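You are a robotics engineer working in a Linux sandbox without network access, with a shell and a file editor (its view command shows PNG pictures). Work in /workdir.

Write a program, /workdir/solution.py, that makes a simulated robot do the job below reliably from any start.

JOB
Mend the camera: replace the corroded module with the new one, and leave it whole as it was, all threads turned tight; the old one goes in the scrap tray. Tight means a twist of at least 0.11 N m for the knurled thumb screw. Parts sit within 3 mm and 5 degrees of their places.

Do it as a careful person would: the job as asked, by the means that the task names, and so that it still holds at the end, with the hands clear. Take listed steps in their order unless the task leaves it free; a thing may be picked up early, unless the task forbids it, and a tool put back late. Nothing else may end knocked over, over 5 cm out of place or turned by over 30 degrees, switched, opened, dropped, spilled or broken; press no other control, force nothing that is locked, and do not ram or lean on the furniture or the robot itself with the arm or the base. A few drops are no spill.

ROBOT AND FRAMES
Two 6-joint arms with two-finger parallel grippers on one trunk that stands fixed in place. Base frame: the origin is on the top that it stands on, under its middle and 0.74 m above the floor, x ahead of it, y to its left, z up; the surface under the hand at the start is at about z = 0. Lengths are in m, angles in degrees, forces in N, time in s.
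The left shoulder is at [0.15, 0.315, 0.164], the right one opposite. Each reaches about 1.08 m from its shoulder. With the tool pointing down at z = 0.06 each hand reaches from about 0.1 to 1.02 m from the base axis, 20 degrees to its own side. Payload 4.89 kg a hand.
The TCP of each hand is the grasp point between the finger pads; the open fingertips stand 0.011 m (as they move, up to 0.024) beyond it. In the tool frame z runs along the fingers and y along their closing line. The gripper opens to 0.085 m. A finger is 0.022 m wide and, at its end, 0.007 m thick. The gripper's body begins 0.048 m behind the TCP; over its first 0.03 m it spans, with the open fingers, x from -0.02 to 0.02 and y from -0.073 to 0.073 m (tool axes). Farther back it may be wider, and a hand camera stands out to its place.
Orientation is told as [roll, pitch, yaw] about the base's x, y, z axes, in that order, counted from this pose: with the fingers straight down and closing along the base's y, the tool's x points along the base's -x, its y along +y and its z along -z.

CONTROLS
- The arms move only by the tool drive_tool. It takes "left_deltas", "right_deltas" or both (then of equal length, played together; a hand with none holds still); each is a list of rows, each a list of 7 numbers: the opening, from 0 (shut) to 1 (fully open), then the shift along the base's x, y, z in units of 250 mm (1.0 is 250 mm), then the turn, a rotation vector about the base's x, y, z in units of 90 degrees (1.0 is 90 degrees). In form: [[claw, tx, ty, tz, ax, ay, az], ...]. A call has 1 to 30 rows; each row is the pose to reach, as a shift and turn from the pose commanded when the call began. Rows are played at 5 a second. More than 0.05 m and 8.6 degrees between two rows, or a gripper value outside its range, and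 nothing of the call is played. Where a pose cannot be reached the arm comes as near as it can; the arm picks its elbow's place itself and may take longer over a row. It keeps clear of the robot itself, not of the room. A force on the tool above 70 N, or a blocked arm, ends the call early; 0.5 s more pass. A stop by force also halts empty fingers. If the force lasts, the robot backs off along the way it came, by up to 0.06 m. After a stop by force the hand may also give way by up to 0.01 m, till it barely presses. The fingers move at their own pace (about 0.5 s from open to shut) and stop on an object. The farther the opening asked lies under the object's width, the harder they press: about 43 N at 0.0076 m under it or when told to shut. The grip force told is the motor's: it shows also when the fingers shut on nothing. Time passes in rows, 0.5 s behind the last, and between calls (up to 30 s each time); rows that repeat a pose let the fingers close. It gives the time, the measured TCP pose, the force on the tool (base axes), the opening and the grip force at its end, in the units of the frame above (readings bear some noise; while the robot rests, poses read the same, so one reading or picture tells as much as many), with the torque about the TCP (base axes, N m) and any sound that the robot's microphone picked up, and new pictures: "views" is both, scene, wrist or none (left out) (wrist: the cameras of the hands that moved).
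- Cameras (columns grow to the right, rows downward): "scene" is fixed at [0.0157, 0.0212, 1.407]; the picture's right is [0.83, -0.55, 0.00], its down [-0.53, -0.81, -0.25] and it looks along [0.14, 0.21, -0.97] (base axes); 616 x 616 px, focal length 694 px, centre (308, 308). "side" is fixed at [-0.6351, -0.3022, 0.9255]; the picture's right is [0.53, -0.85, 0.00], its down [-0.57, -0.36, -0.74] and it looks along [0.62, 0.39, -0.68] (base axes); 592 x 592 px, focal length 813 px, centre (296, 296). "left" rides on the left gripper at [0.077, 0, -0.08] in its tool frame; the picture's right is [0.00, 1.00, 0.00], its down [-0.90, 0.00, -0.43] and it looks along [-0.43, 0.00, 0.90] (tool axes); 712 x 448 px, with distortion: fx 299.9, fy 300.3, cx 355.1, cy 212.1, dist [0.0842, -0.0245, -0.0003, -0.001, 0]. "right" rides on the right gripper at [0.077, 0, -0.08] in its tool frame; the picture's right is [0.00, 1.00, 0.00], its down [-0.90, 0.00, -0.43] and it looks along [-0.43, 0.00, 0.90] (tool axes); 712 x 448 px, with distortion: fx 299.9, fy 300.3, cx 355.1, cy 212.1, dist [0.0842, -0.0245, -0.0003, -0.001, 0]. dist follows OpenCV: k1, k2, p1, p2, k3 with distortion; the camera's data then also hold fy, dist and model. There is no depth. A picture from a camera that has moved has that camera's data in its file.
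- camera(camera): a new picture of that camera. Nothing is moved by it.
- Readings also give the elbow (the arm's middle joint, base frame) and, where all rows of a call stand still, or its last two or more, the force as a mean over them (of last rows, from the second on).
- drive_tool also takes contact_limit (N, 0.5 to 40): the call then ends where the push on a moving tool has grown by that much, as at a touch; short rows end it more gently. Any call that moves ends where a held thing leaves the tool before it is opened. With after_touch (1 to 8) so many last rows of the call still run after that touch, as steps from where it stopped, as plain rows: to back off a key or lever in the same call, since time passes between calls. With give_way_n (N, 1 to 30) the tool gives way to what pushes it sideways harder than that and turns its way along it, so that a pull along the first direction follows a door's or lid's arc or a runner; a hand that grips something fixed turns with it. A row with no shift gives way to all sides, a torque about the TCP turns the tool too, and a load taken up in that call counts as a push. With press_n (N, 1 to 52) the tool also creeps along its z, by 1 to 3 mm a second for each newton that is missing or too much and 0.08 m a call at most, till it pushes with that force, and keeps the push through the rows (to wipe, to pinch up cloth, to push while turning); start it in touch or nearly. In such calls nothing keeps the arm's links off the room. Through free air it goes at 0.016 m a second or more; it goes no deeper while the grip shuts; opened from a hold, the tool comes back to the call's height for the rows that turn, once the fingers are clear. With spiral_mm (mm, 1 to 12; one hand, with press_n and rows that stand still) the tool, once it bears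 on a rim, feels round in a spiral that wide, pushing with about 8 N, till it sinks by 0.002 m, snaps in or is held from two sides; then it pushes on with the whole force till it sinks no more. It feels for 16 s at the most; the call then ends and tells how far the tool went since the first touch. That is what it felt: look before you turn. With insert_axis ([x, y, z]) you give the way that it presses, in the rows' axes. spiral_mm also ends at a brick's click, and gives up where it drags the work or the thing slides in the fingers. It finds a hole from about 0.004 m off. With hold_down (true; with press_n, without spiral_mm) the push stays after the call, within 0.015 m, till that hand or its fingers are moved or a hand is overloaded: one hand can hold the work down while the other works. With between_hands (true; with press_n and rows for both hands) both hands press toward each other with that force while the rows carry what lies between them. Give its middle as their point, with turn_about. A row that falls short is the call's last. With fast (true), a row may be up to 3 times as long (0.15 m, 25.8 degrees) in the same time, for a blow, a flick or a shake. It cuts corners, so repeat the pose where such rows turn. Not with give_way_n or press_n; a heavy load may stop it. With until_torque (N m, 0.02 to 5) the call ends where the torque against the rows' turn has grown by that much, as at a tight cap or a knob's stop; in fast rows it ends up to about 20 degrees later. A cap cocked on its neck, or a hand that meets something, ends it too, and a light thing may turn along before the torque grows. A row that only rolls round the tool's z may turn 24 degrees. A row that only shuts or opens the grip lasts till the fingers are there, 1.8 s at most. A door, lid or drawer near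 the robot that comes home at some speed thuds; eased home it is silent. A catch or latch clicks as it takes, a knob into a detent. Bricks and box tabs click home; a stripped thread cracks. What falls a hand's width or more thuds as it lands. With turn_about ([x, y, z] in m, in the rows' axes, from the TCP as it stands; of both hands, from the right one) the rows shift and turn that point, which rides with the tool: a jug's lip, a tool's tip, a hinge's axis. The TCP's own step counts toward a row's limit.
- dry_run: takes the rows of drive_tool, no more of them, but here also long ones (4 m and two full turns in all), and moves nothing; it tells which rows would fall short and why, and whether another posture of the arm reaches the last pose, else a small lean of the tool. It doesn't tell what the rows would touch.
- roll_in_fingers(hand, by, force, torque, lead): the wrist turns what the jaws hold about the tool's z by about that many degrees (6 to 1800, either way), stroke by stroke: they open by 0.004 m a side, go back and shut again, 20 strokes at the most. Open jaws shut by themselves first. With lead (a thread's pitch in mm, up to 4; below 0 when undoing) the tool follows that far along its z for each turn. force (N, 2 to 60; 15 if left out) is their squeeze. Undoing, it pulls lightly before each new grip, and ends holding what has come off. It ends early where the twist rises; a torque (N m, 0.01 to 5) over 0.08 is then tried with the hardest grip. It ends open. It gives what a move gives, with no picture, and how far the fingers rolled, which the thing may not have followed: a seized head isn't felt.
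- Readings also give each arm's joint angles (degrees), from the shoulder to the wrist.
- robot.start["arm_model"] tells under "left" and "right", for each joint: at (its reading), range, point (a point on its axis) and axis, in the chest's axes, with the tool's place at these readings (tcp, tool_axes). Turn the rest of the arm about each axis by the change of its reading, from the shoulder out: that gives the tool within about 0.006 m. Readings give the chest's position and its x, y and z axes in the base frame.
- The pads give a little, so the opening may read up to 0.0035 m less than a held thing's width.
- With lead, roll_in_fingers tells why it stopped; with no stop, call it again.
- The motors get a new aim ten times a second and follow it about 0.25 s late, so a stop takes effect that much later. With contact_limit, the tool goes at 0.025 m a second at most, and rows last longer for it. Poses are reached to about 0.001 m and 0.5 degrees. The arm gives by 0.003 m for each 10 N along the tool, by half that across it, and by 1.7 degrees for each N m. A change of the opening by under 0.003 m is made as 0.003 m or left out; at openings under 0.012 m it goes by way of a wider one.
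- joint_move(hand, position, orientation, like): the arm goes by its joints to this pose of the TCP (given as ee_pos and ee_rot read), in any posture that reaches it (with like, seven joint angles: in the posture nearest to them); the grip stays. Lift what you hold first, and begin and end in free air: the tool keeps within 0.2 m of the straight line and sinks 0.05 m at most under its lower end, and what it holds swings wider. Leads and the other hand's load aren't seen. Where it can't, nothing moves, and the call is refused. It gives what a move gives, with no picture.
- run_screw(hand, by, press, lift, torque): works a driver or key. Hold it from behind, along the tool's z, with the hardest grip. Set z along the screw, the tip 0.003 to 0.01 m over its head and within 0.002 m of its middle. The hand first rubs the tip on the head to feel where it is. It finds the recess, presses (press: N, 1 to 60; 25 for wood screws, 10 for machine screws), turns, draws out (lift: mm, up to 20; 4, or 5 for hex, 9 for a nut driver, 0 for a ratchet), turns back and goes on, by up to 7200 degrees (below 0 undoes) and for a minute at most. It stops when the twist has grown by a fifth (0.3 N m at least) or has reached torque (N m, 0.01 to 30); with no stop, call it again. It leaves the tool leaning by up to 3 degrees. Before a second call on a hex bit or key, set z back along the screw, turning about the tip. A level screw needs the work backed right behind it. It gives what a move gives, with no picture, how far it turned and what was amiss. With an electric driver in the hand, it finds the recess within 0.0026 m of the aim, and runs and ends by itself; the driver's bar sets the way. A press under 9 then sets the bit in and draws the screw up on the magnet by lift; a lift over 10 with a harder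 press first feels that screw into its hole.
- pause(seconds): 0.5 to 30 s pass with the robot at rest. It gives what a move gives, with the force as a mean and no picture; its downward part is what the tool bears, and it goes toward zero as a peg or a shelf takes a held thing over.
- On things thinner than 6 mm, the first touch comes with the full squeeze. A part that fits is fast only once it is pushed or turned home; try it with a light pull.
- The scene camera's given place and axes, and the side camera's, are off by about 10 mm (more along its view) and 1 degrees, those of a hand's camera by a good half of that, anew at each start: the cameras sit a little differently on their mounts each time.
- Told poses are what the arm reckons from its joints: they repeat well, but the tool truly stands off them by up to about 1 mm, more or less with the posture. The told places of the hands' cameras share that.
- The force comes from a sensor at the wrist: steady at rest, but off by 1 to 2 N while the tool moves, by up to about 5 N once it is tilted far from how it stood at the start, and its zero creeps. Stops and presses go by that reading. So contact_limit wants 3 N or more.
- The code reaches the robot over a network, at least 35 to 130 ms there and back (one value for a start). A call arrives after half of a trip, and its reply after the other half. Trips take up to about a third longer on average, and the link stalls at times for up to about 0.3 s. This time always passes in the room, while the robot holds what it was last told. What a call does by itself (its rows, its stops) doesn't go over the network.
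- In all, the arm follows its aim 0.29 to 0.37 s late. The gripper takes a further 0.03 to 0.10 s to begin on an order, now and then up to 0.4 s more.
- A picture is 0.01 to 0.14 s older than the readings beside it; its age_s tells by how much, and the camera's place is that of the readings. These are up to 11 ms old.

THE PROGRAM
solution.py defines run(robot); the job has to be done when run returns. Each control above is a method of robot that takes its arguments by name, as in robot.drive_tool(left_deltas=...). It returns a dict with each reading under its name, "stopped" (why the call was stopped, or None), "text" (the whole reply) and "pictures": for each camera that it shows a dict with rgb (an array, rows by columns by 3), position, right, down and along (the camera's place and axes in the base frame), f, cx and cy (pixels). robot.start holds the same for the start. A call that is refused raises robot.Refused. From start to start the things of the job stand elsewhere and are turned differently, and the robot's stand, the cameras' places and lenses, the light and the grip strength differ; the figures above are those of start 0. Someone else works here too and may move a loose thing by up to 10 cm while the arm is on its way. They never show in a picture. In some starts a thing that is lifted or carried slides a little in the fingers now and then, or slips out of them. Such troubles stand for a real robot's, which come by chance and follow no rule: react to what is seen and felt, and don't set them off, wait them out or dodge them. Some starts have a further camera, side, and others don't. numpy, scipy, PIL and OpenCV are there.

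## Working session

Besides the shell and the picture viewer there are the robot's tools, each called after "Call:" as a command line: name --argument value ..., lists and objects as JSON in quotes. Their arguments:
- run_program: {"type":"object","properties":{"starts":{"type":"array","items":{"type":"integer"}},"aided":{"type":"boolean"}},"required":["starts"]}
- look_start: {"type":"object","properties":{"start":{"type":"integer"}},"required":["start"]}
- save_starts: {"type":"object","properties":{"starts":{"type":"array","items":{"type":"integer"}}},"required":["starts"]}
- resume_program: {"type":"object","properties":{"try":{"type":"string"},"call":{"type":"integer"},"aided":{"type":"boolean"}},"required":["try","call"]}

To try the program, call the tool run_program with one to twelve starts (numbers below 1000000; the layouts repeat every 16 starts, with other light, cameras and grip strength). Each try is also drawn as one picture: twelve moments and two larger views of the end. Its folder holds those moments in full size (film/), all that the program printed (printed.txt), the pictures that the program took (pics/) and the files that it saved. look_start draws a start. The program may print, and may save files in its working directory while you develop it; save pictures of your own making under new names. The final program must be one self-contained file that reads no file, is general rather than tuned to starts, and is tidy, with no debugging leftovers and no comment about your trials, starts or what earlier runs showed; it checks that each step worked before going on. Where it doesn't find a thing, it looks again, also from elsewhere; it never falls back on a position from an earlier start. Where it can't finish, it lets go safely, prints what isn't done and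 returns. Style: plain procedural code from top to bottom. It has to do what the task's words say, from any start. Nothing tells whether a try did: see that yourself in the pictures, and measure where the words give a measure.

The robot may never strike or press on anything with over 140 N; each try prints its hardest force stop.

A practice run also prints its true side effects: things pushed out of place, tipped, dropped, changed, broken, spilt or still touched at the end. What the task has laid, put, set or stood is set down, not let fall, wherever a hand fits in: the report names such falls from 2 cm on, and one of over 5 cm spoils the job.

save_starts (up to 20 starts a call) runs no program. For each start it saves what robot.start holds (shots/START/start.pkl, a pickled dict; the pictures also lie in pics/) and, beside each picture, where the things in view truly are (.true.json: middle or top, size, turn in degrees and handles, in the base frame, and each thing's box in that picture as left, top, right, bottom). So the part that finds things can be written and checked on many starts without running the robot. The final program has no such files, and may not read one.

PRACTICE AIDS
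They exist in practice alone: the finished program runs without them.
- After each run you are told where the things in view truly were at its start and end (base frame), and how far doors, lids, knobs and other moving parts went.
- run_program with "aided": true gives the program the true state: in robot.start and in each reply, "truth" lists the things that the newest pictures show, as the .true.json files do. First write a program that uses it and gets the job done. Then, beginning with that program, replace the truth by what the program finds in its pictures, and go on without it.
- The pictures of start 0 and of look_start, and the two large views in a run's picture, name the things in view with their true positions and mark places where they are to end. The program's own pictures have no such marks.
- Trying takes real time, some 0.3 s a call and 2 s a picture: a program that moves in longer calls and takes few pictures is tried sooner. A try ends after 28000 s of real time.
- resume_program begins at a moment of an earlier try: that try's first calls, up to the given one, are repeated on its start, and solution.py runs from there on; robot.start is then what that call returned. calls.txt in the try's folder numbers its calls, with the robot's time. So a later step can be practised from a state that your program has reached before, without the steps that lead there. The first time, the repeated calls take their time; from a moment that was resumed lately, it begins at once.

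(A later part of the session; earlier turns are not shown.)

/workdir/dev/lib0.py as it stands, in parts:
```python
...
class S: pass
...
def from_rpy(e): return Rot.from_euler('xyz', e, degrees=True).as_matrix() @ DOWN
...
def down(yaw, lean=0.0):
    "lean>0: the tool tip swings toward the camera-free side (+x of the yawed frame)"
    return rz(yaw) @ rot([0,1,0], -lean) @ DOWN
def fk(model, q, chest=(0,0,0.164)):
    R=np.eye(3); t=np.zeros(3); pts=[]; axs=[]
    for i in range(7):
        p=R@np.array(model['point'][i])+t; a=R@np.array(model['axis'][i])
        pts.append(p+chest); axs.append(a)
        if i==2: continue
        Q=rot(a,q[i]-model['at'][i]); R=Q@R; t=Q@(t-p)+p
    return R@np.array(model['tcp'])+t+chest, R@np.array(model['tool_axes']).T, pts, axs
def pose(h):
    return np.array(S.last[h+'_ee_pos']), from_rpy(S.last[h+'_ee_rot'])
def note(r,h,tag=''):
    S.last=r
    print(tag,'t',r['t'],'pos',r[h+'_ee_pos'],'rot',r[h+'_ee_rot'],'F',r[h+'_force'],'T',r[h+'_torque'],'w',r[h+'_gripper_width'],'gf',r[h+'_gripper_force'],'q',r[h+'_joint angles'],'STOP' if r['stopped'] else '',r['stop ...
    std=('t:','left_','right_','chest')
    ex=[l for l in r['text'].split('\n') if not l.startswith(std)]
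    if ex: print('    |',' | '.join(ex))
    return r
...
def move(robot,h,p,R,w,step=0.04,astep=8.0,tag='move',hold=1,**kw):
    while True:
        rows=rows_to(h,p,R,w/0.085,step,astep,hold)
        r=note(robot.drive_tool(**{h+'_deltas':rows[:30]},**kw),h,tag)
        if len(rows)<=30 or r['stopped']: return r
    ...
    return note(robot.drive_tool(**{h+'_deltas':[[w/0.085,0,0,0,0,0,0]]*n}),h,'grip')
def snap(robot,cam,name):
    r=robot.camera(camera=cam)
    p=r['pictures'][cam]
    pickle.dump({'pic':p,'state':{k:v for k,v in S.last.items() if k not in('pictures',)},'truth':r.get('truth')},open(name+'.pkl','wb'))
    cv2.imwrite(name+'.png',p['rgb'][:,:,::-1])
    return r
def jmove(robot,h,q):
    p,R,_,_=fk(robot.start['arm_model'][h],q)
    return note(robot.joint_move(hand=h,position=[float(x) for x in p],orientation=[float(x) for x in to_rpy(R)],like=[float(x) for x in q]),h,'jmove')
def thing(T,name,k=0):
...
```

View /workdir/runs/002_start1/film.png

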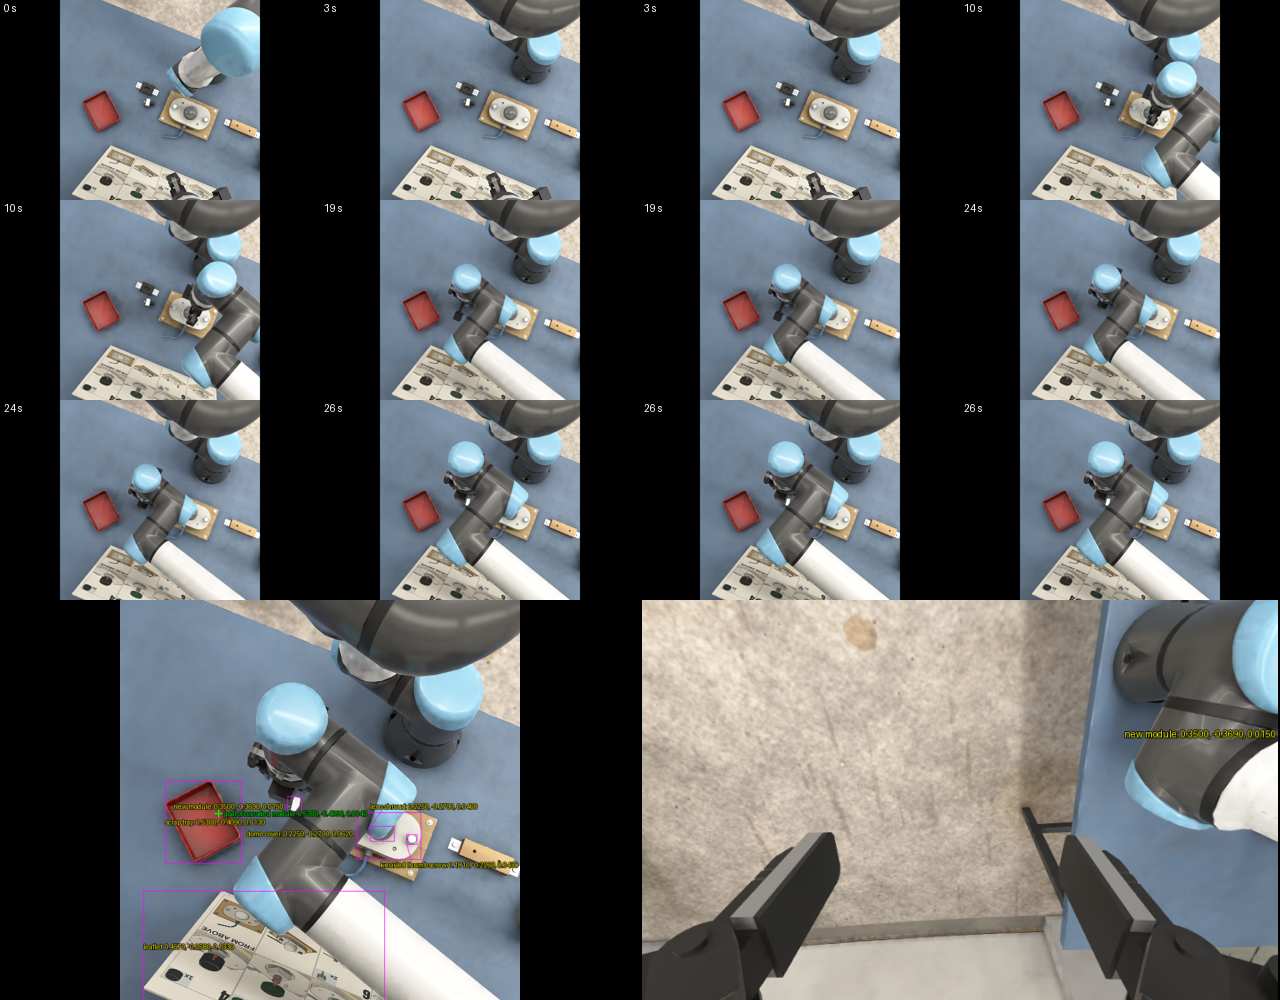

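```bash
cd /workdir/dev; cat > mont.py <<'EOF'
import sys,cv2,numpy as np
# usage: mont.py out cols scale file[:x0,y0,x1,y1]...
out,cols,sc=sys.argv[1],int(sys.argv[2]),float(sys.argv[3])
ims=[]
for a in sys.argv[4:]:
    f,*c=a.split(':'); im=cv2.imread(f)
    if c:
        x0,y0,x1,y1=map(int,c[0].split(',')); im=im[y0:y1,x0:x1]
    im=cv2.resize(im,None,fx=sc,fy=sc,interpolation=cv2.INTER_CUBIC if sc>1 else cv2.INTER_AREA)
    cv2.putText(im,'/'.join(f.split('/')[-2:])[-30:],(4,14),0,0.45,(0,255,255),1)
    ims.append(im)
H=max(i.shape[0] for i in ims); W=max(i.shape[1] for i in ims)
rows=(len(ims)+cols-1)//cols
M=np.zeros((rows*H,cols*W,3),np.uint8)
for k,i in enumerate(ims): M[k//cols*H:k//cols*H+i.shape[0],k%cols*W:k%cols*W+i.shape[1]]=i
cv2.imwrite(out,M)
EOF
cd ../runs/002_start1; python3 ../../dev/mont.py /tmp/a.png 2 1 a1.png a2.png a3.png a4.png a5.png a6.png
```

```text
(no output)
```

View /tmp/a.png

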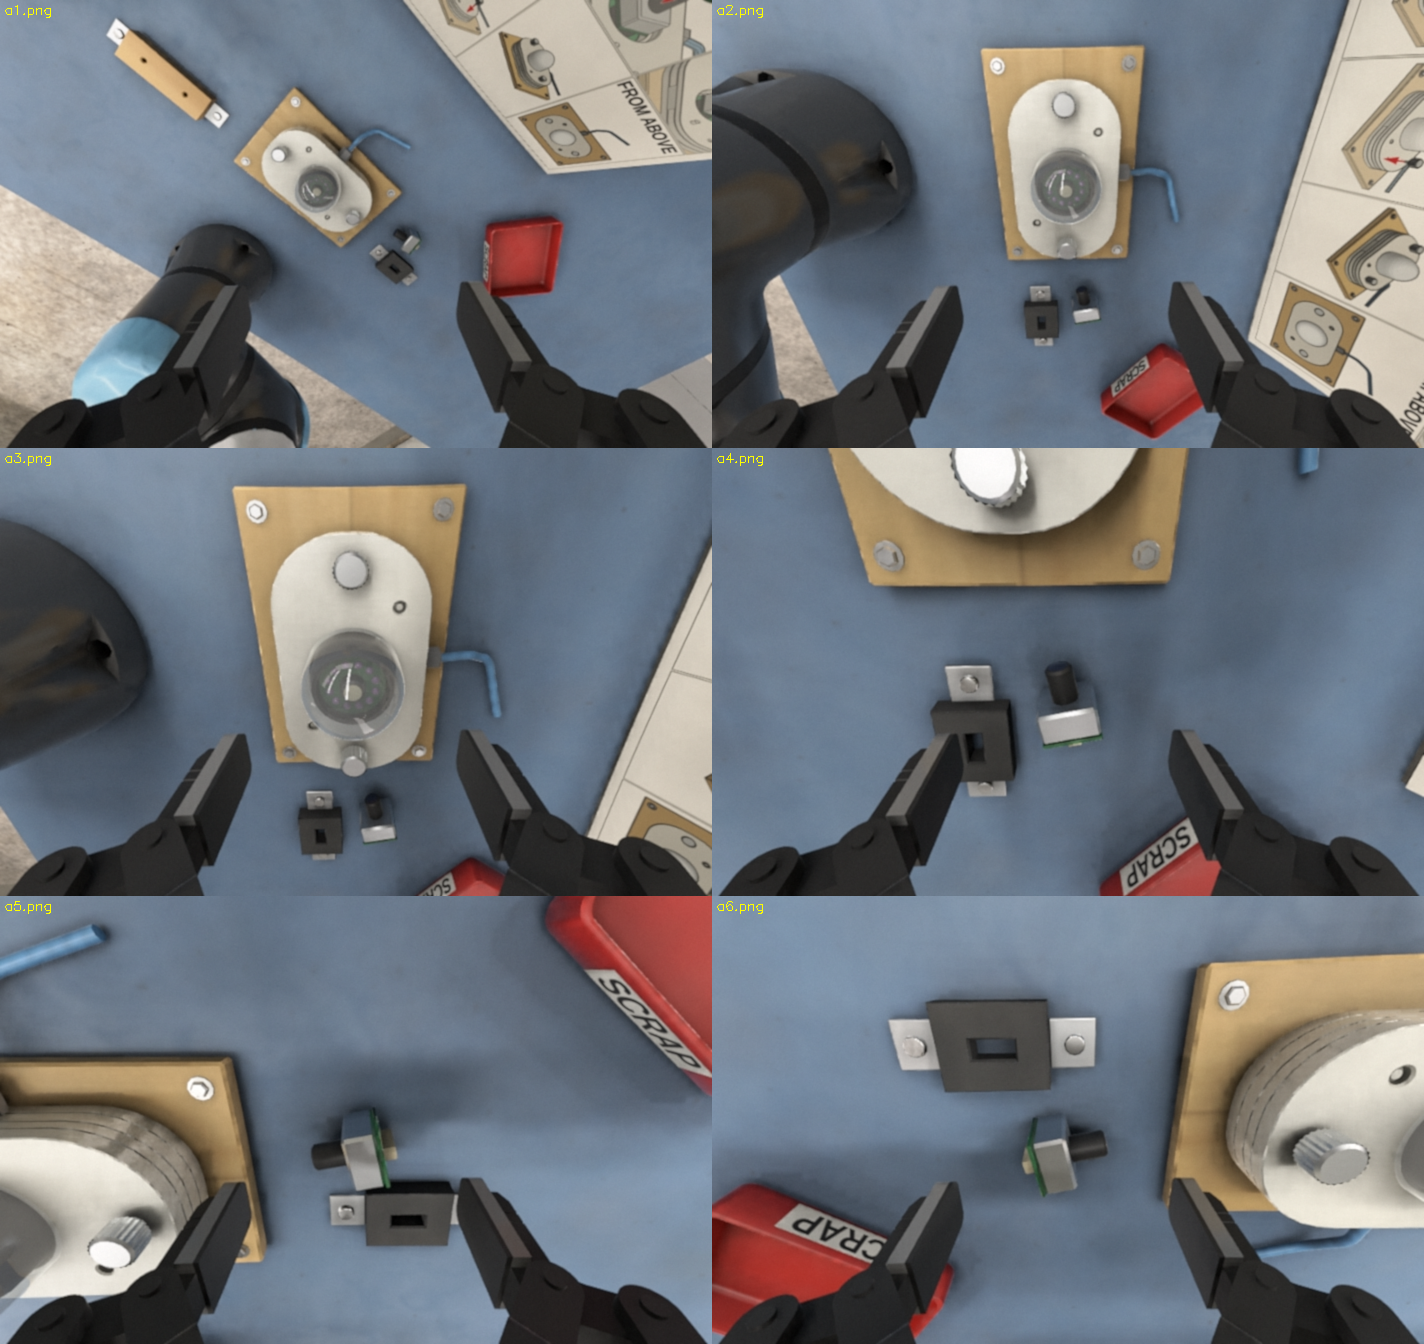

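```bash
cd /workdir/dev; cat >> lib0.py <<'EOF'
def tip(w): return 0.011+np.sqrt(0.057**2-(w/2-0.0055)**2)-0.0434
def roll(robot,h,**kw): return note(robot.roll_in_fingers(hand=h,**kw),h,'roll')
EOF
cat > e2.py <<'EOF'
def run(robot):
    S.last=robot.start
    T=robot.start['truth']
    h='left'
    jmove(robot,'right',[-150,-20,0,90,70,90,-100])
    p,R=pose(h)
    move(robot,h,p+[0,0,0.03],R,0.085)
    move(robot,h,[0.27,-0.22,0.33],down(0),0.085)
    c=np.array([0.457,-0.058,0]); n=np.array([0.695,0.72,0]); a=np.array([0.72,-0.695,0])
    for k,s in enumerate((0.1,-0.02)):
        move(robot,h,c-0.11*n+s*a+[0,0,0.21],down(46,25),0.085)
        snap(robot,h,f'l{k}')
    move(robot,h,[0.225,-0.27,0.2],down(45),0.085)
    C=np.array([0.225,-0.27,0]); X=np.array([.7071,-.7071,0]); Y=np.array([.7071,.7071,0]); Z=np.array([0,0,1.])
    move(robot,h,C+0.062*X+0.08*Z,down(-45),0.03)
    snap(robot,h,'b0')
    move(robot,h,C-0.062*X+0.09*Z+0.0*X,down(-45),0.03)
    snap(robot,h,'b1')
    move(robot,h,C-0.14*X-0.04*Y+0.07*Z,down(-45),0.085)
    snap(robot,h,'b2')
    move(robot,h,C-0.2*X-0.04*Y+0.07*Z,down(-45),0.085)
    snap(robot,h,'b3')
    move(robot,h,C-0.2*X-0.04*Y+0.14*Z,down(-45),0.085)
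    move(robot,h,C+0.14*X+0.14*Z,down(-45),0.085)
    move(robot,h,C+0.14*X+0.14*Z,down(135-170),0.085)
    snap(robot,h,'b4')
EOF
cat lib0.py e2.py > ../solution.py
```

```text
(no output)
```

Call:
run_program --starts '[1]' --aided true

```text
start 1: the program ran to its end; ended at 26 s after 20 calls; force stops 1, the hardest at 83 N; side effects: none; picture: runs/003_start1/film.png
truly, at the start (base frame, m): infrared lamp ring middle [0.225, -0.27, 0.053], turned -45.0 degrees; lens shroud middle [0.225, -0.27, 0.046], turned -45.0 degrees; dome cover middle [0.225, -0.27, 0.062], turned -45.0 degrees; new module middle [0.35, -0.369, 0.015], turned 146.0 degrees; knurled thumb screw middle [0.181, -0.226, 0.043], turned -45.0 degrees; knurled thumb screw middle [0.269, -0.314, 0.043], turned -45.0 degrees; corroded module middle [0.225, -0.27, 0.045], turned -45.0 degrees; scrap top [0.53, -0.409, 0.004], turned -83.0 degrees; leaflet middle [0.457, -0.058, 0.133], turned -44.0 degrees
truly, at the end (base frame, m): infrared lamp ring middle [0.225, -0.27, 0.053], turned -45.0 degrees; lens shroud middle [0.225, -0.27, 0.046], turned -45.0 degrees; dome cover middle [0.225, -0.27, 0.062], turned -45.0 degrees; new module middle [0.35, -0.369, 0.015], turned 146.0 degrees; knurled thumb screw middle [0.181, -0.226, 0.043], turned -45.0 degrees; knurled thumb screw middle [0.269, -0.314, 0.043], turned -45.0 degrees; corroded module middle [0.225, -0.27, 0.045], turned -45.0 degrees; scrap top [0.53, -0.409, 0.004], turned -83.0 degrees; scrap tray middle [0.53, -0.409, 0.013], turned -83.0 degrees; leaflet middle [0.457, -0.058, 0.133], turned -44.0 degrees
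the tool's z of: [280.0, -70.0]
move t 12.2 pos [0.2243, -0.2702, 0.2003] rot [0.0, 0.0, 44.9] F [-0.3, -0.1, -0.1] T [0.01, -0.02, 0.0] w 0.0853 gf 0.0 q [65.7, 30.4, 0.0, 72.7, 103.0, 90.0, 110.7]  
    | left joints allow a turn about the tool's z of: [280.0, -60.0]
move t 15.5 pos [0.2695, -0.3132, 0.0801] rot [-0.1, 0.3, -45.0] F [-0.3, 0.0, 0.4] T [0.0, -0.05, 0.0] w 0.0304 gf 0.1 q [63.9, 43.1, 0.0, 69.7, 112.5, 89.8, 18.9]  
    | left joints allow a turn about the tool's z of: [190.0, -150.0]
move t 17.3 pos [0.2483, -0.2934, 0.0904] rot [-0.5, -3.4, -44.3] F [-0.3, -1.5, 0.8] T [0.17, -0.03, 0.0] w 0.0273 gf 0.0 q [65.0, 37.8, 0.0, 78.4, 119.6, 90.7, 20.7] STOP stopped in row 4 (left hand): the force on the tool passed its limit at 83 N (the readings are from after the stop); the commanded pose is now the measured one
    | left joints allow a turn about the tool's z of: [190.0, -150.0] | stops so far: 1, the hardest at 83 N | stopped in row 4 (left hand): the force on the tool passed its limit at 83 N (the readings are from after the stop); the commanded pose is now the measured one
move t 19.4 pos [0.0992, -0.1994, 0.0689] rot [0.0, 0.7, -44.8] F [-0.3, 0.1, -0.1] T [-0.02, -0.06, -0.01] w 0.0853 gf 0.1 q [73.8, 26.8, 0.0, 99.4, 125.6, 89.7, 29.0]  
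    | left joints allow a turn about the tool's z of: [200.0, -140.0] | stops so far: 1, the hardest at 83 N
move t 20.8 pos [0.0555, -0.1571, 0.0693] rot [-0.3, 0.0, -45.3] F [0.0, 0.0, 0.0] T [0.0, -0.01, 0.0] w 0.0853 gf 0.1 q [76.9, 21.7, 0.0, 107.5, 129.3, 89.8, 31.6]  
    | left joints allow a turn about the tool's z of: [200.0, -140.0] | stops so far: 1, the hardest at 83 N
move t 22.3 pos [0.0544, -0.1569, 0.1406] rot [0.4, -0.2, -44.8] F [0.5, -0.1, -0.9] T [0.02, 0.08, -0.01] w 0.0853 gf 0.0 q [77.3, 16.2, 0.0, 102.7, 118.8, 90.5, 32.5]  
    | left joints allow a turn about the tool's z of: [200.0, -140.0] | stops so far: 1, the hardest at 83 N
move t 25.0 pos [0.3247, -0.369, 0.1397] rot [0.1, 0.2, -45.3] F [-0.2, 0.8, 0.0] T [-0.11, -0.03, -0.01] w 0.0853 gf 0.1 q [62.2, 51.6, 0.0, 45.2, 96.5, 90.0, 16.9]  
    | left joints allow a turn about the tool's z of: [190.0, -150.0] | stops so far: 1, the hardest at 83 N
move t 26.4 pos [0.3243, -0.3698, 0.1396] rot [-0.3, 0.0, -35.0] F [0.2, 0.3, -0.1] T [-0.03, 0.03, 0.0] w 0.0853 gf 0.0 q [62.2, 51.4, 0.0, 45.5, 97.1, 89.8, 27.2]  
    | left joints allow a turn about the tool's z of: [200.0, -140.0] | stops so far: 1, the hardest at 83 N
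```

```bash
cd /workdir/runs/003_start1; python3 -c "
import cv2,numpy as np
a=[cv2.resize(cv2.imread(f'l{k}.png')[::-1,::-1][100:],None,fx=1.9,fy=1.9,interpolation=cv2.INTER_CUBIC) for k in (0,1)]
cv2.imwrite('/tmp/a.png',np.vstack(a))"; python3 ../../dev/mont.py /tmp/b.png 2 1 b0.png b2.png b3.png b4.png
```

```text
(no output)
```

View /tmp/a.png

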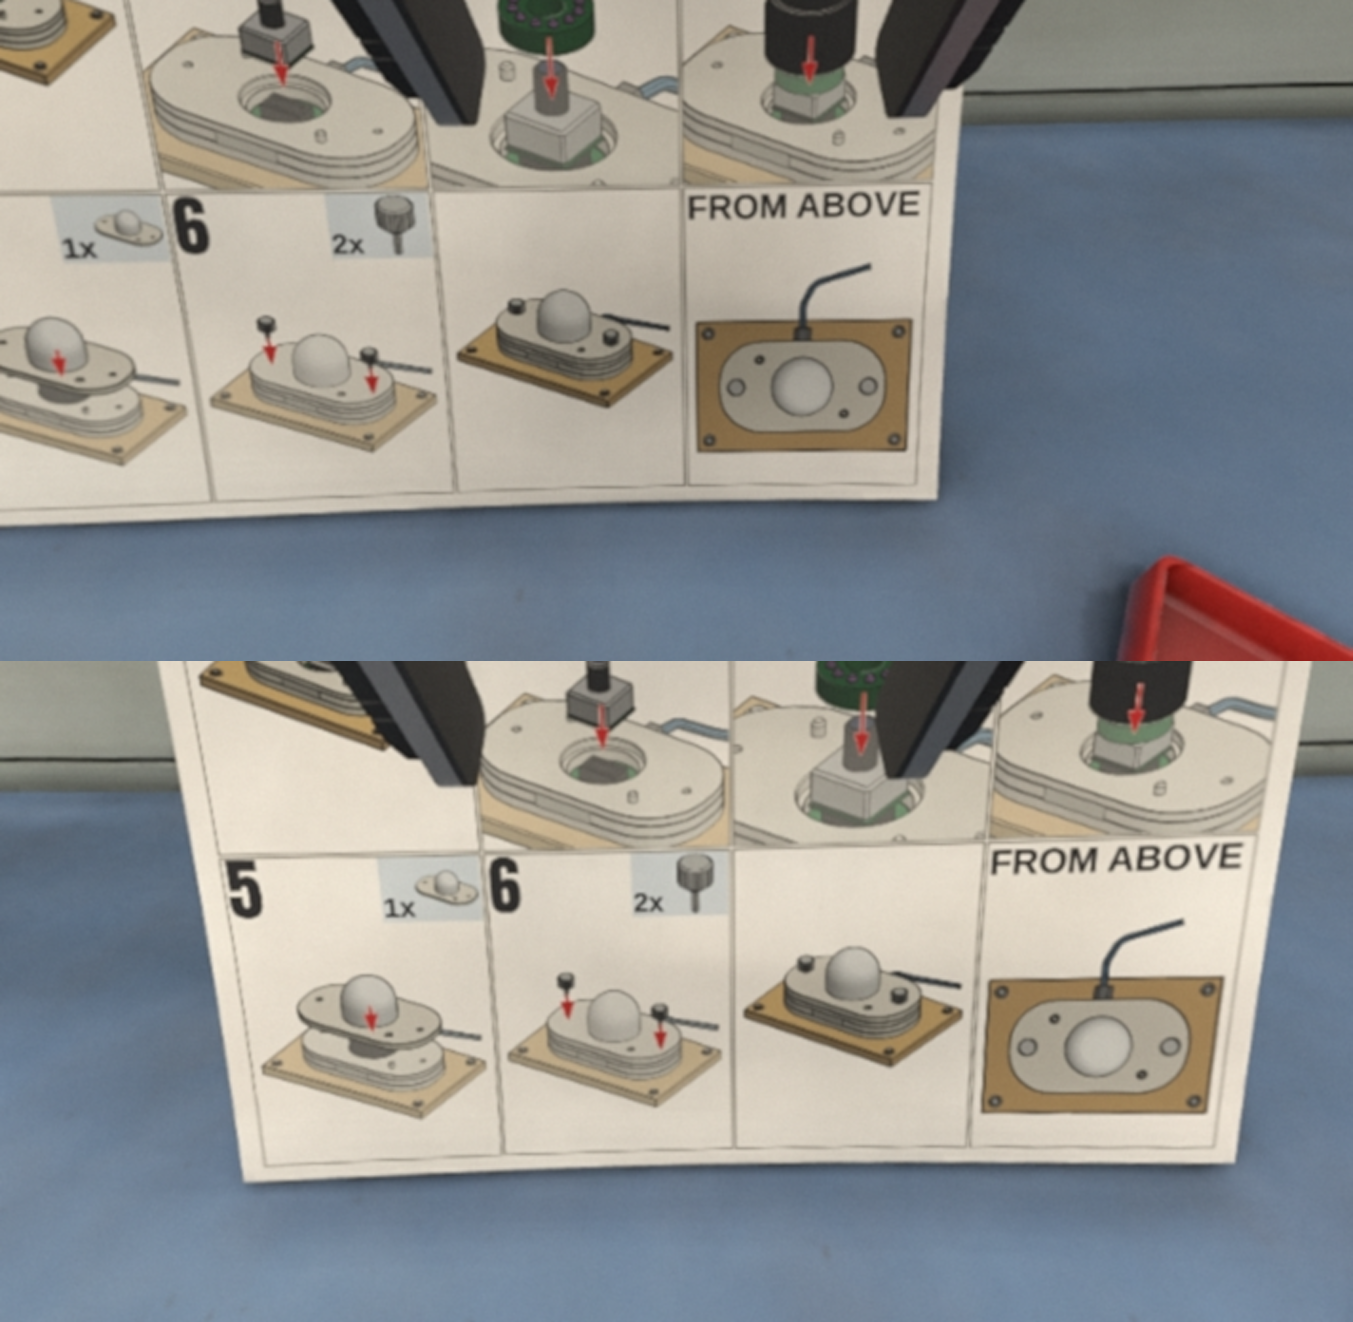

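View /tmp/b.png

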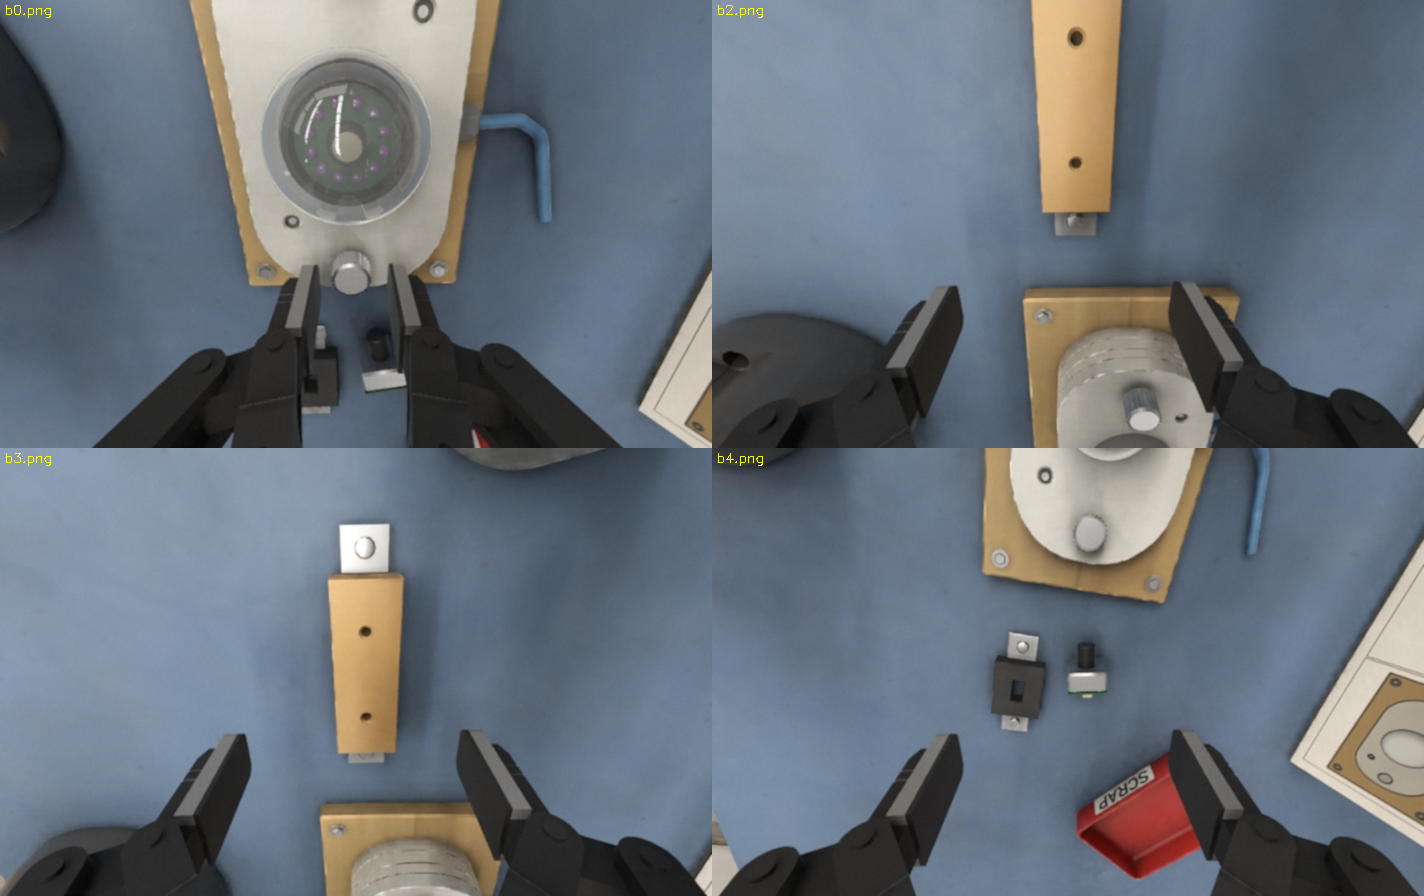

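```bash
cd /workdir/dev; cat > vis.py <<'EOF'
import numpy as np, cv2, pickle, json
def load(f):
    d=pickle.load(open(f,'rb')); return d['pic'] if 'pic' in d else d
def axes(p): return np.array([p['right'],p['down'],p['along']],float)
def proj(p,X):
    X=np.asarray(X,float); c=(X-p['position'])@axes(p).T
    x=c[...,0]/c[...,2]; y=c[...,1]/c[...,2]
    if 'dist' in p:
        k1,k2,p1,p2,k3=p['dist']; r2=x*x+y*y; g=1+r2*(k1+r2*(k2+r2*k3))
        x,y=x*g+2*p1*x*y+p2*(r2+2*x*x), y*g+p1*(r2+2*y*y)+2*p2*x*y
    return np.stack([p['f']*x+p['cx'],p.get('fy',p['f'])*y+p['cy']],-1)
def ray(p,uv):
    K=np.array([[p['f'],0,p['cx']],[0,p.get('fy',p['f']),p['cy']],[0,0,1]])
    n=cv2.undistortPointsIter(np.array(uv,float).reshape(-1,1,2),K,np.array(p.get('dist',np.zeros(5)),float),None,None,(3,30,1e-9)).reshape(-1,2)
    d=np.c_[n,np.ones(len(n))]@axes(p); return d/np.linalg.norm(d,axis=1,keepdims=True)
def onz(p,uv,z):
    d=ray(p,uv); return p['position']+d*((z-p['position'][2])/d[:,2:3])
def tri(obs):
    A=np.zeros((3,3)); b=np.zeros(3)
    for p,uv in obs:
        d=ray(p,uv)[0]; M=np.eye(3)-np.outer(d,d); A+=M; b+=M@p['position']
    X=np.linalg.solve(A,b); return X,[np.round(proj(p,X)-uv,1) for p,uv in obs]
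def frame(c,yaw):
    a=np.radians(yaw); return np.array(c,float),np.array([[np.cos(a),np.sin(a),0],[-np.sin(a),np.cos(a),0],[0,0,1]])
def rect(p,F,z,box,res):
    c,A=F; xs=np.arange(box[0],box[1],res); ys=np.arange(box[3],box[2],-res)
    X,Y=np.meshgrid(xs,ys); P=c+np.stack([X,Y,np.full_like(X,z)],-1)@A
    uv=proj(p,P).astype(np.float32)
    return cv2.remap(p['rgb'],uv[...,0],uv[...,1],cv2.INTER_CUBIC)
def grid(im,box,res,step=0.01):
    im=im.copy()
    for x in np.arange(np.ceil(box[0]/step)*step,box[1],step):
        u=int(round((x-box[0])/res)); cv2.putText(im,f'{x*1000:.0f}',(u-8,10),0,0.33,(255,255,0),1)
        for y in np.arange(np.ceil(box[2]/step)*step,box[3],step):
            v=int(round((box[3]-y)/res)); cv2.circle(im,(u,v),1,(255,0,0),-1)
    for y in np.arange(np.ceil(box[2]/step)*step,box[3],step):
        cv2.putText(im,f'{y*1000:.0f}',(0,int(round((box[3]-y)/res))+4),0,0.33,(255,255,0),1)
    return im
def save(f,im): cv2.imwrite(f,im[:,:,::-1])
EOF
python3 -c "
from vis import *
r='../runs/002_start1/';s='../runs/003_start1/'
a2,a3,a4,a5,a6=[load(r+f'a{k}.pkl') for k in (2,3,4,5,6)]
b0,b2,b3,b4=[load(s+f'b{k}.pkl') for k in (0,2,3,4)]
c,A=frame([.225,-.27,0],-45)
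def T(n,*o):
    X,e=tri(o); print(n,np.round(A@(X-c)*1000,1),*e)
T('pinA',(a3,(399.5,607-448)),(b0,(423,10)),(a2,(1098-712,132)))
T('pinB',(b0,(292,221)),(b4,(1045-712,475-448)),(a2,(1037-712,223)),(a6,(1400-712,1073-896)))
T('screwtop+',(b0,(351,279)),(b4,(1090-712,534-448)),(a5,(110,1254-896)),(a6,(1346-712,1164-896)),(a3,(354,765-448)))
T('corner+-',(a4,(870-712,582-448)),(b4,(984-712,572-448)),(a6,(1210-712,963-896)),(a3,(277,762-448)))
T('corner++',(a4,(1170-712,581-448)),(b4,(1164-712,600-448)),(a5,(233,1063-896)),(a3,(432,760-448)))
T('corner--',(a3,(234,487-448)),(b2,(1024-712,297)),(b3,(320,814-448)))
T('bolt+-',(a4,(888-712,555-448)),(b4,(1000-712,558-448)),(a6,(1234-712,995-896)),(b0,(266,271)))
T('hole1',(b2,(1076-712,37)),(b3,(365,632-448)),(load(r+'a1.pkl'),(143,60)))
T('hole2',(b2,(1075-712,162)),(b3,(366,717-448)),(load(r+'a1.pkl'),(185,94)))
T('slot',(a6,(992-712,1049-896)),(a5,(409,1221-896)),(b4,(1018-712,691-448)))
"
```

```text
pinA [-30.6  24.1  35.6] [-0.8  0.6] [0.7 0.2] [ 0.2 -0.5]
pinB [ 49.1 -26.8  41.2] [1.6 3.6] [ 3.3 -3.1] [1.4 0.5] [  4.4 -10.8]
screwtop+ [69.2 -0.9 56.8] [0.1 4.2] [ 2.6 -6. ] [ 2.4 -9.3] [ 2.8 -8. ] [-0.7  5.5]
corner+- [106.6 -61.   14.2] [ 0.2 -3.8] [ 2.6 -2.4] [ -0.4 -11.5] [2.3 3.5]
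corner++ [105.4  60.1  12.6] [-0.7 -3.3] [-0.6 -0.5] [-3.3 -9. ] [-3.6  3.5]
corner-- [-89.1 -65.7   4.6] [ 3.3 -0.5] [-1.4  1.1] [-1.3  0.1]
bolt+- [ 95.9 -50.1  16.5] [ 0.1 -4.3] [ 3.9 -1.8] [  1.2 -11. ] [2.  5.3]
hole1 [-225.6  -38.2   23. ] [-6.1 -3.3] [-6.   7.6] [ 0.9 -5.2]
hole2 [-177.7  -37.5   19.7] [-4.5  1. ] [-5.9  4.6] [ 1. -5.]
slot [188.9 -28.7  21.8] [-1.  -2.3] [2.1 3. ] [ 2.6 -1.8]
```

```bash
cd /workdir/dev; python3 - <<'EOF'
s=open('lib0.py').read()
a=s.index('def pose(h)'); b=s.index('def snap(')
s=s[:a]+'''S.cmd={}
def meas(h):
    return np.array(S.last[h+'_ee_pos']), from_rpy(S.last[h+'_ee_rot'])
def pose(h):
    return S.cmd[h] if h in S.cmd else meas(h)
def note(r,h,tag=''):
    S.last=r
    print(tag,'t',r['t'],r[h+'_ee_pos'],r[h+'_ee_rot'],'F',r[h+'_force'],'T',r[h+'_torque'],'w',r[h+'_gripper_width'],'gf',r[h+'_gripper_force'],'q7',r[h+'_joint angles'][6],'STOP' if r['stopped'] else '')
    std=('t:','left_','right_','chest','left joints','right joints','stops so far')
    ex=[l for l in r['text'].split('\\n') if not l.startswith(std)]
    if ex: print('    |',' | '.join(ex))
    return r
def rows_to(h,p,R,g,step=0.04,astep=8.0,hold=1):
    p0,R0=pose(h)
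    d=np.asarray(p)-p0; rv=Rot.from_matrix(R@R0.T).as_rotvec(degrees=True)
    n=max(1,int(np.ceil(max(np.linalg.norm(d)/step,np.linalg.norm(rv)/astep))))
    return [[float(g),*map(float,d*k/n/0.25),*map(float,rv*k/n/90)] for k in list(range(1,n+1))+[n]*hold]
def move(robot,h,p,R,w,step=0.04,astep=8.0,tag='move',hold=3,**kw):
    while True:
        rows=rows_to(h,p,R,w/0.085,step,astep,hold)
        p0,R0=pose(h)
        r=note(robot.drive_tool(**{h+'_deltas':rows[:30]},**kw),h,tag)
        e=rows[:30][-1]
        S.cmd[h]=(p0+np.array(e[1:4])*0.25, Rot.from_rotvec(np.array(e[4:])*90,degrees=True).as_matrix()@R0)
        if r['stopped'] or 'press_n' in kw or 'give_way_n' in kw: S.cmd.pop(h)
        if len(rows)<=30 or r['stopped']: return r
def grip(robot,h,w,n=3):
    return note(robot.drive_tool(**{h+'_deltas':[[w/0.085,0,0,0,0,0,0]]*n}),h,'grip')
'''+s[b:]
s=s.replace("def roll(robot,h,**kw): return note(robot.roll_in_fingers(hand=h,**kw),h,'roll')","def roll(robot,h,**kw):\n    S.cmd.pop(h,None)\n    return note(robot.roll_in_fingers(hand=h,**kw),h,'roll')")
s=s.replace("    p,R,_,_=fk(robot.start['arm_model'][h],q)\n","    p,R,_,_=fk(robot.start['arm_model'][h],q); S.cmd.pop(h,None)\n")
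s+='''
def truth(robot,cam='scene'):
    for t in robot.camera(camera=cam)['truth']:
        if t['name'] not in('leaflet','scrap','scrap tray'): print('      T',t['name'],t['centre'],t['yaw'],t['tilt'])
C=np.array([0.225,-0.27,0]); X=np.array([.70711,-.70711,0]); Y=np.array([.70711,.70711,0]); Z=np.array([0,0,1.])
def B(x,y,z): return C+x*X+y*Y+z*Z
'''
open('lib0.py','w').write(s)
EOF
cat > e3.py <<'EOF'
def run(robot):
    S.last=robot.start
    h='left'
    jmove(robot,'right',[-150,-20,0,90,70,90,-100])
    p,R=pose(h)
    move(robot,h,p+[0,0,0.03],R,0.085)
    move(robot,h,[0.27,-0.22,0.33],down(0),0.085)
    k=0
    for x,y,z,yaw in [(0,0,.14,45),(0,0.03,.14,45),(0.15,0,.12,45),(0.19,0,.07,45),(0.2,-0.02,.07,-45),(0.18,-0.05,.07,-135),(0.1,0,.13,-135),(0,0,.14,-135),(-0.1,0,.14,-135),(-0.2,-0.05,.08,-135),(-0.2,-0.04,.08,-45),(-0.18,-0.02,.08,45),(-0.1,0,.14,0),(0.03,0,.13,-45)]:
        move(robot,h,B(x,y,z),down(yaw),0.085,hold=5)
        snap(robot,h,f'c{k}'); k+=1
    move(robot,h,B(0.062,0,0.13),down(-45),0.03)
    move(robot,h,B(0.062,0,0.0695),down(-45),0.03,contact_limit=6)
    snap(robot,h,'d0')
    grip(robot,h,0.012)
    snap(robot,h,'d1')
    for i in range(4):
        r=roll(robot,h,by=-720,force=30,lead=-0.7)
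        truth(robot,h)
        if 'off' in r['text']: break
    snap(robot,h,'d2')
EOF
cat lib0.py e3.py > ../solution.py
```

```text
(no output)
```

Call:
run_program --starts '[1]' --aided true

```text
start 1: the program ran to its end; ended at 252 s after 43 calls; force stops 0; side effects: dc screw1 is still touched; picture: runs/004_start1/film.png
truly, at the start (base frame, m): infrared lamp ring middle [0.225, -0.27, 0.053], turned -45.0 degrees; lens shroud middle [0.225, -0.27, 0.046], turned -45.0 degrees; dome cover middle [0.225, -0.27, 0.062], turned -45.0 degrees; new module middle [0.35, -0.369, 0.015], turned 146.0 degrees; knurled thumb screw middle [0.181, -0.226, 0.043], turned -45.0 degrees; knurled thumb screw middle [0.269, -0.314, 0.043], turned -45.0 degrees; corroded module middle [0.225, -0.27, 0.045], turned -45.0 degrees; scrap top [0.53, -0.409, 0.004], turned -83.0 degrees; leaflet middle [0.457, -0.058, 0.133], turned -44.0 degrees
truly, at the end (base frame, m): infrared lamp ring middle [0.225, -0.27, 0.053], turned -45.0 degrees; lens shroud middle [0.225, -0.27, 0.046], turned -45.0 degrees; dome cover middle [0.225, -0.27, 0.062], turned -45.0 degrees; new module middle [0.35, -0.369, 0.015], turned 146.0 degrees; knurled thumb screw middle [0.181, -0.226, 0.043], turned -45.0 degrees; knurled thumb screw middle [0.269, -0.314, 0.052], turned -45.0 degrees; corroded module middle [0.225, -0.27, 0.045], turned -45.0 degrees; scrap top [0.53, -0.409, 0.004], turned -83.0 degrees; scrap tray middle [0.53, -0.409, 0.013], turned -83.0 degrees; leaflet middle [0.457, -0.058, 0.133], turned -44.0 degrees
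-0.2, -45.3] F [0.0, -0.1, 0.0] T [0.03, -0.01, 0.0] w 0.0853 gf 0.0 q7 31.8 
move t 43.4 [0.0833, -0.1568, 0.08] [0.1, 0.0, 44.8] F [-0.5, 0.2, -0.2] T [-0.05, -0.08, 0.02] w 0.0853 gf 0.1 q7 119.0 
move t 46.4 [0.1547, -0.1991, 0.1398] [0.1, 0.2, 0.0] F [-0.3, 0.6, -0.3] T [-0.08, -0.05, -0.01] w 0.0853 gf 0.1 q7 68.9 
move t 49.5 [0.2462, -0.2914, 0.1298] [0.1, 0.2, -45.0] F [0.0, 0.2, 0.4] T [-0.04, -0.01, 0.0] w 0.0853 gf 0.0 q7 19.9 
move t 51.1 [0.2692, -0.3129, 0.1294] [0.1, 0.1, -45.0] F [-0.1, 0.1, 0.2] T [-0.02, -0.01, 0.0] w 0.0299 gf 0.1 q7 19.0 
move t 54.9 [0.2691, -0.3133, 0.0696] [0.1, 0.1, -45.0] F [-0.4, -0.1, 0.3] T [0.02, -0.06, 0.02] w 0.0299 gf 0.1 q7 19.0 
grip t 56.5 [0.2684, -0.314, 0.0698] [0.0, 0.0, -45.0] F [-1.3, -2.7, 2.1] T [0.04, 0.02, 0.02] w 0.0164 gf 17.7 q7 19.0 
roll t 122.7 [0.2681, -0.3137, 0.0709] [0.1, 0.2, -45.8] F [-0.4, 0.3, 0.4] T [-0.05, -0.05, 0.0] w 0.0252 gf 0.1 q7 18.3 
    | fingers rolled: -720.0 | strokes: 6
      T infrared lamp ring [0.225, -0.27, 0.053] -45.0 0
      T lens shroud [0.225, -0.27, 0.046] -45.0 0
      T dome cover [0.225, -0.27, 0.062] -45.0 0
      T new module [0.35, -0.369, 0.015] 146.0 90
      T knurled thumb screw [0.181, -0.226, 0.043] -45.0 0
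      T knurled thumb screw [0.269, -0.314, 0.044] -46.0 0
      T corroded module [0.225, -0.27, 0.045] -45.0 0
roll t 189.1 [0.269, -0.3149, 0.0721] [0.5, 0.7, -46.1] F [-0.1, 0.6, 0.7] T [-0.07, -0.02, 0.01] w 0.0252 gf 0.0 q7 18.0 
    | fingers rolled: -720.0 | strokes: 6
      T infrared lamp ring [0.225, -0.27, 0.053] -45.0 0
      T lens shroud [0.225, -0.27, 0.046] -45.0 0
      T dome cover [0.225, -0.27, 0.062] -45.0 0
      T new module [0.35, -0.369, 0.015] 146.0 90
      T knurled thumb screw [0.181, -0.226, 0.043] -45.0 0
      T knurled thumb screw [0.269, -0.314, 0.045] -46.0 0
      T corroded module [0.225, -0.27, 0.045] -45.0 0
roll t 252.2 [0.2687, -0.3144, 0.0791] [0.7, 0.9, -45.8] F [-0.1, 0.7, 0.0] T [-0.1, -0.03, 0.0] w 0.0164 gf 46.1 q7 18.3 STOP
    | fingers rolled: -720.0 | strokes: 6 | stopped: it has come off its thread and is still held
      T infrared lamp ring [0.225, -0.27, 0.053] -45.0 0
      T lens shroud [0.225, -0.27, 0.046] -45.0 0
      T dome cover [0.225, -0.27, 0.062] -45.0 0
      T new module [0.35, -0.369, 0.015] 146.0 90
      T knurled thumb screw [0.181, -0.226, 0.043] -45.0 0
      T knurled thumb screw [0.269, -0.314, 0.052] -45.0 0
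      T corroded module [0.225, -0.27, 0.045] -45.0 0
```

```bash
cd /workdir/runs/004_start1; ls -l --time-style=full-iso solution.py printed.txt film.png| cut -c25-; head -22 printed.txt | cut -c1-120; python3 ../../dev/mont.py /tmp/a.png 3 0.66 c0.png c1.png c2.png c3.png c4.png c5.png c6.png c7.png c8.png c9.png c10.png c11.png c12.png c13.png d2.png
```

```text
 1249327 1970-01-01 00:00:00.000000000 +0000 film.png
    4134 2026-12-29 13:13:56.161849889 +0000 printed.txt
    4608 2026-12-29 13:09:06.939479041 +0000 solution.py
jmove t 2.5 [-0.1529, -0.6971, 0.4558] [0.0, 0.0, -50.0] F [0.3, -0.2, 0.3] T [0.03, 0.02, -0.01] w 0.0853 gf 0.0 q7 -10
move t 4.0 [0.3853, -0.0468, 0.3623] [0.0, 0.0, 0.0] F [-0.1, 0.4, -0.5] T [-0.04, -0.03, -0.01] w 0.0853 gf 0.0 q7 41.5
move t 6.5 [0.27, -0.2202, 0.3298] [-0.1, 0.0, 0.0] F [0.2, 0.7, -0.2] T [-0.1, 0.04, 0.0] w 0.0853 gf 0.0 q7 60.3 
move t 9.5 [0.225, -0.2697, 0.1393] [0.2, -0.2, 44.8] F [0.0, 0.2, 0.3] T [-0.02, 0.01, 0.02] w 0.0853 gf 0.1 q7 110.5 
move t 11.5 [0.2463, -0.2492, 0.1396] [0.2, -0.2, 44.8] F [0.2, 0.3, -0.1] T [-0.04, 0.01, 0.01] w 0.0853 gf 0.1 q7 108.
move t 14.2 [0.3313, -0.3756, 0.1191] [0.2, -0.2, 44.8] F [-0.3, 0.1, 0.5] T [-0.01, -0.04, 0.01] w 0.0853 gf 0.0 q7 106
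move t 16.4 [0.3595, -0.404, 0.0697] [0.2, -0.2, 44.8] F [-0.2, -0.1, 0.3] T [0.01, -0.02, 0.01] w 0.0853 gf 0.1 q7 106.
move t 20.7 [0.3524, -0.425, 0.0696] [0.2, -0.2, -45.0] F [0.1, 0.4, -0.2] T [-0.05, 0.02, -0.01] w 0.0853 gf 0.0 q7 17.
move t 24.9 [0.3172, -0.4324, 0.07] [0.1, -0.1, -135.0] F [0.5, 0.3, -0.1] T [-0.03, 0.08, 0.0] w 0.0853 gf 0.1 q7 -70.4
move t 27.4 [0.2958, -0.3406, 0.1296] [0.1, 0.0, -135.0] F [-0.1, -0.1, -0.4] T [0.03, -0.02, 0.0] w 0.0853 gf 0.0 q7 -7
move t 29.8 [0.225, -0.2695, 0.1393] [0.1, -0.1, -135.0] F [0.1, 0.0, 0.5] T [0.01, 0.0, 0.0] w 0.0853 gf 0.1 q7 -69.3 
move t 32.2 [0.1545, -0.1994, 0.1396] [0.1, -0.1, -135.0] F [0.2, 0.0, 0.1] T [0.02, 0.02, -0.01] w 0.0853 gf 0.1 q7 -66
move t 34.9 [0.0483, -0.164, 0.0795] [0.1, -0.1, -135.0] F [0.4, -0.3, 0.3] T [0.04, 0.04, 0.01] w 0.0853 gf 0.1 q7 -57.
move t 39.1 [0.0555, -0.1569, 0.0798] [0.1, -0.2, -45.3] F [0.0, -0.1, 0.0] T [0.03, -0.01, 0.0] w 0.0853 gf 0.0 q7 31.8
move t 43.4 [0.0833, -0.1568, 0.08] [0.1, 0.0, 44.8] F [-0.5, 0.2, -0.2] T [-0.05, -0.08, 0.02] w 0.0853 gf 0.1 q7 119.0
move t 46.4 [0.1547, -0.1991, 0.1398] [0.1, 0.2, 0.0] F [-0.3, 0.6, -0.3] T [-0.08, -0.05, -0.01] w 0.0853 gf 0.1 q7 68.
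move t 49.5 [0.2462, -0.2914, 0.1298] [0.1, 0.2, -45.0] F [0.0, 0.2, 0.4] T [-0.04, -0.01, 0.0] w 0.0853 gf 0.0 q7 19.9 
move t 51.1 [0.2692, -0.3129, 0.1294] [0.1, 0.1, -45.0] F [-0.1, 0.1, 0.2] T [-0.02, -0.01, 0.0] w 0.0299 gf 0.1 q7 19.0
move t 54.9 [0.2691, -0.3133, 0.0696] [0.1, 0.1, -45.0] F [-0.4, -0.1, 0.3] T [0.02, -0.06, 0.02] w 0.0299 gf 0.1 q7 19.
grip t 56.5 [0.2684, -0.314, 0.0698] [0.0, 0.0, -45.0] F [-1.3, -2.7, 2.1] T [0.04, 0.02, 0.02] w 0.0164 gf 17.7 q7 19.0
roll t 122.7 [0.2681, -0.3137, 0.0709] [0.1, 0.2, -45.8] F [-0.4, 0.3, 0.4] T [-0.05, -0.05, 0.0] w 0.0252 gf 0.1 q7 18.
    | fingers rolled: -720.0 | strokes: 6
```

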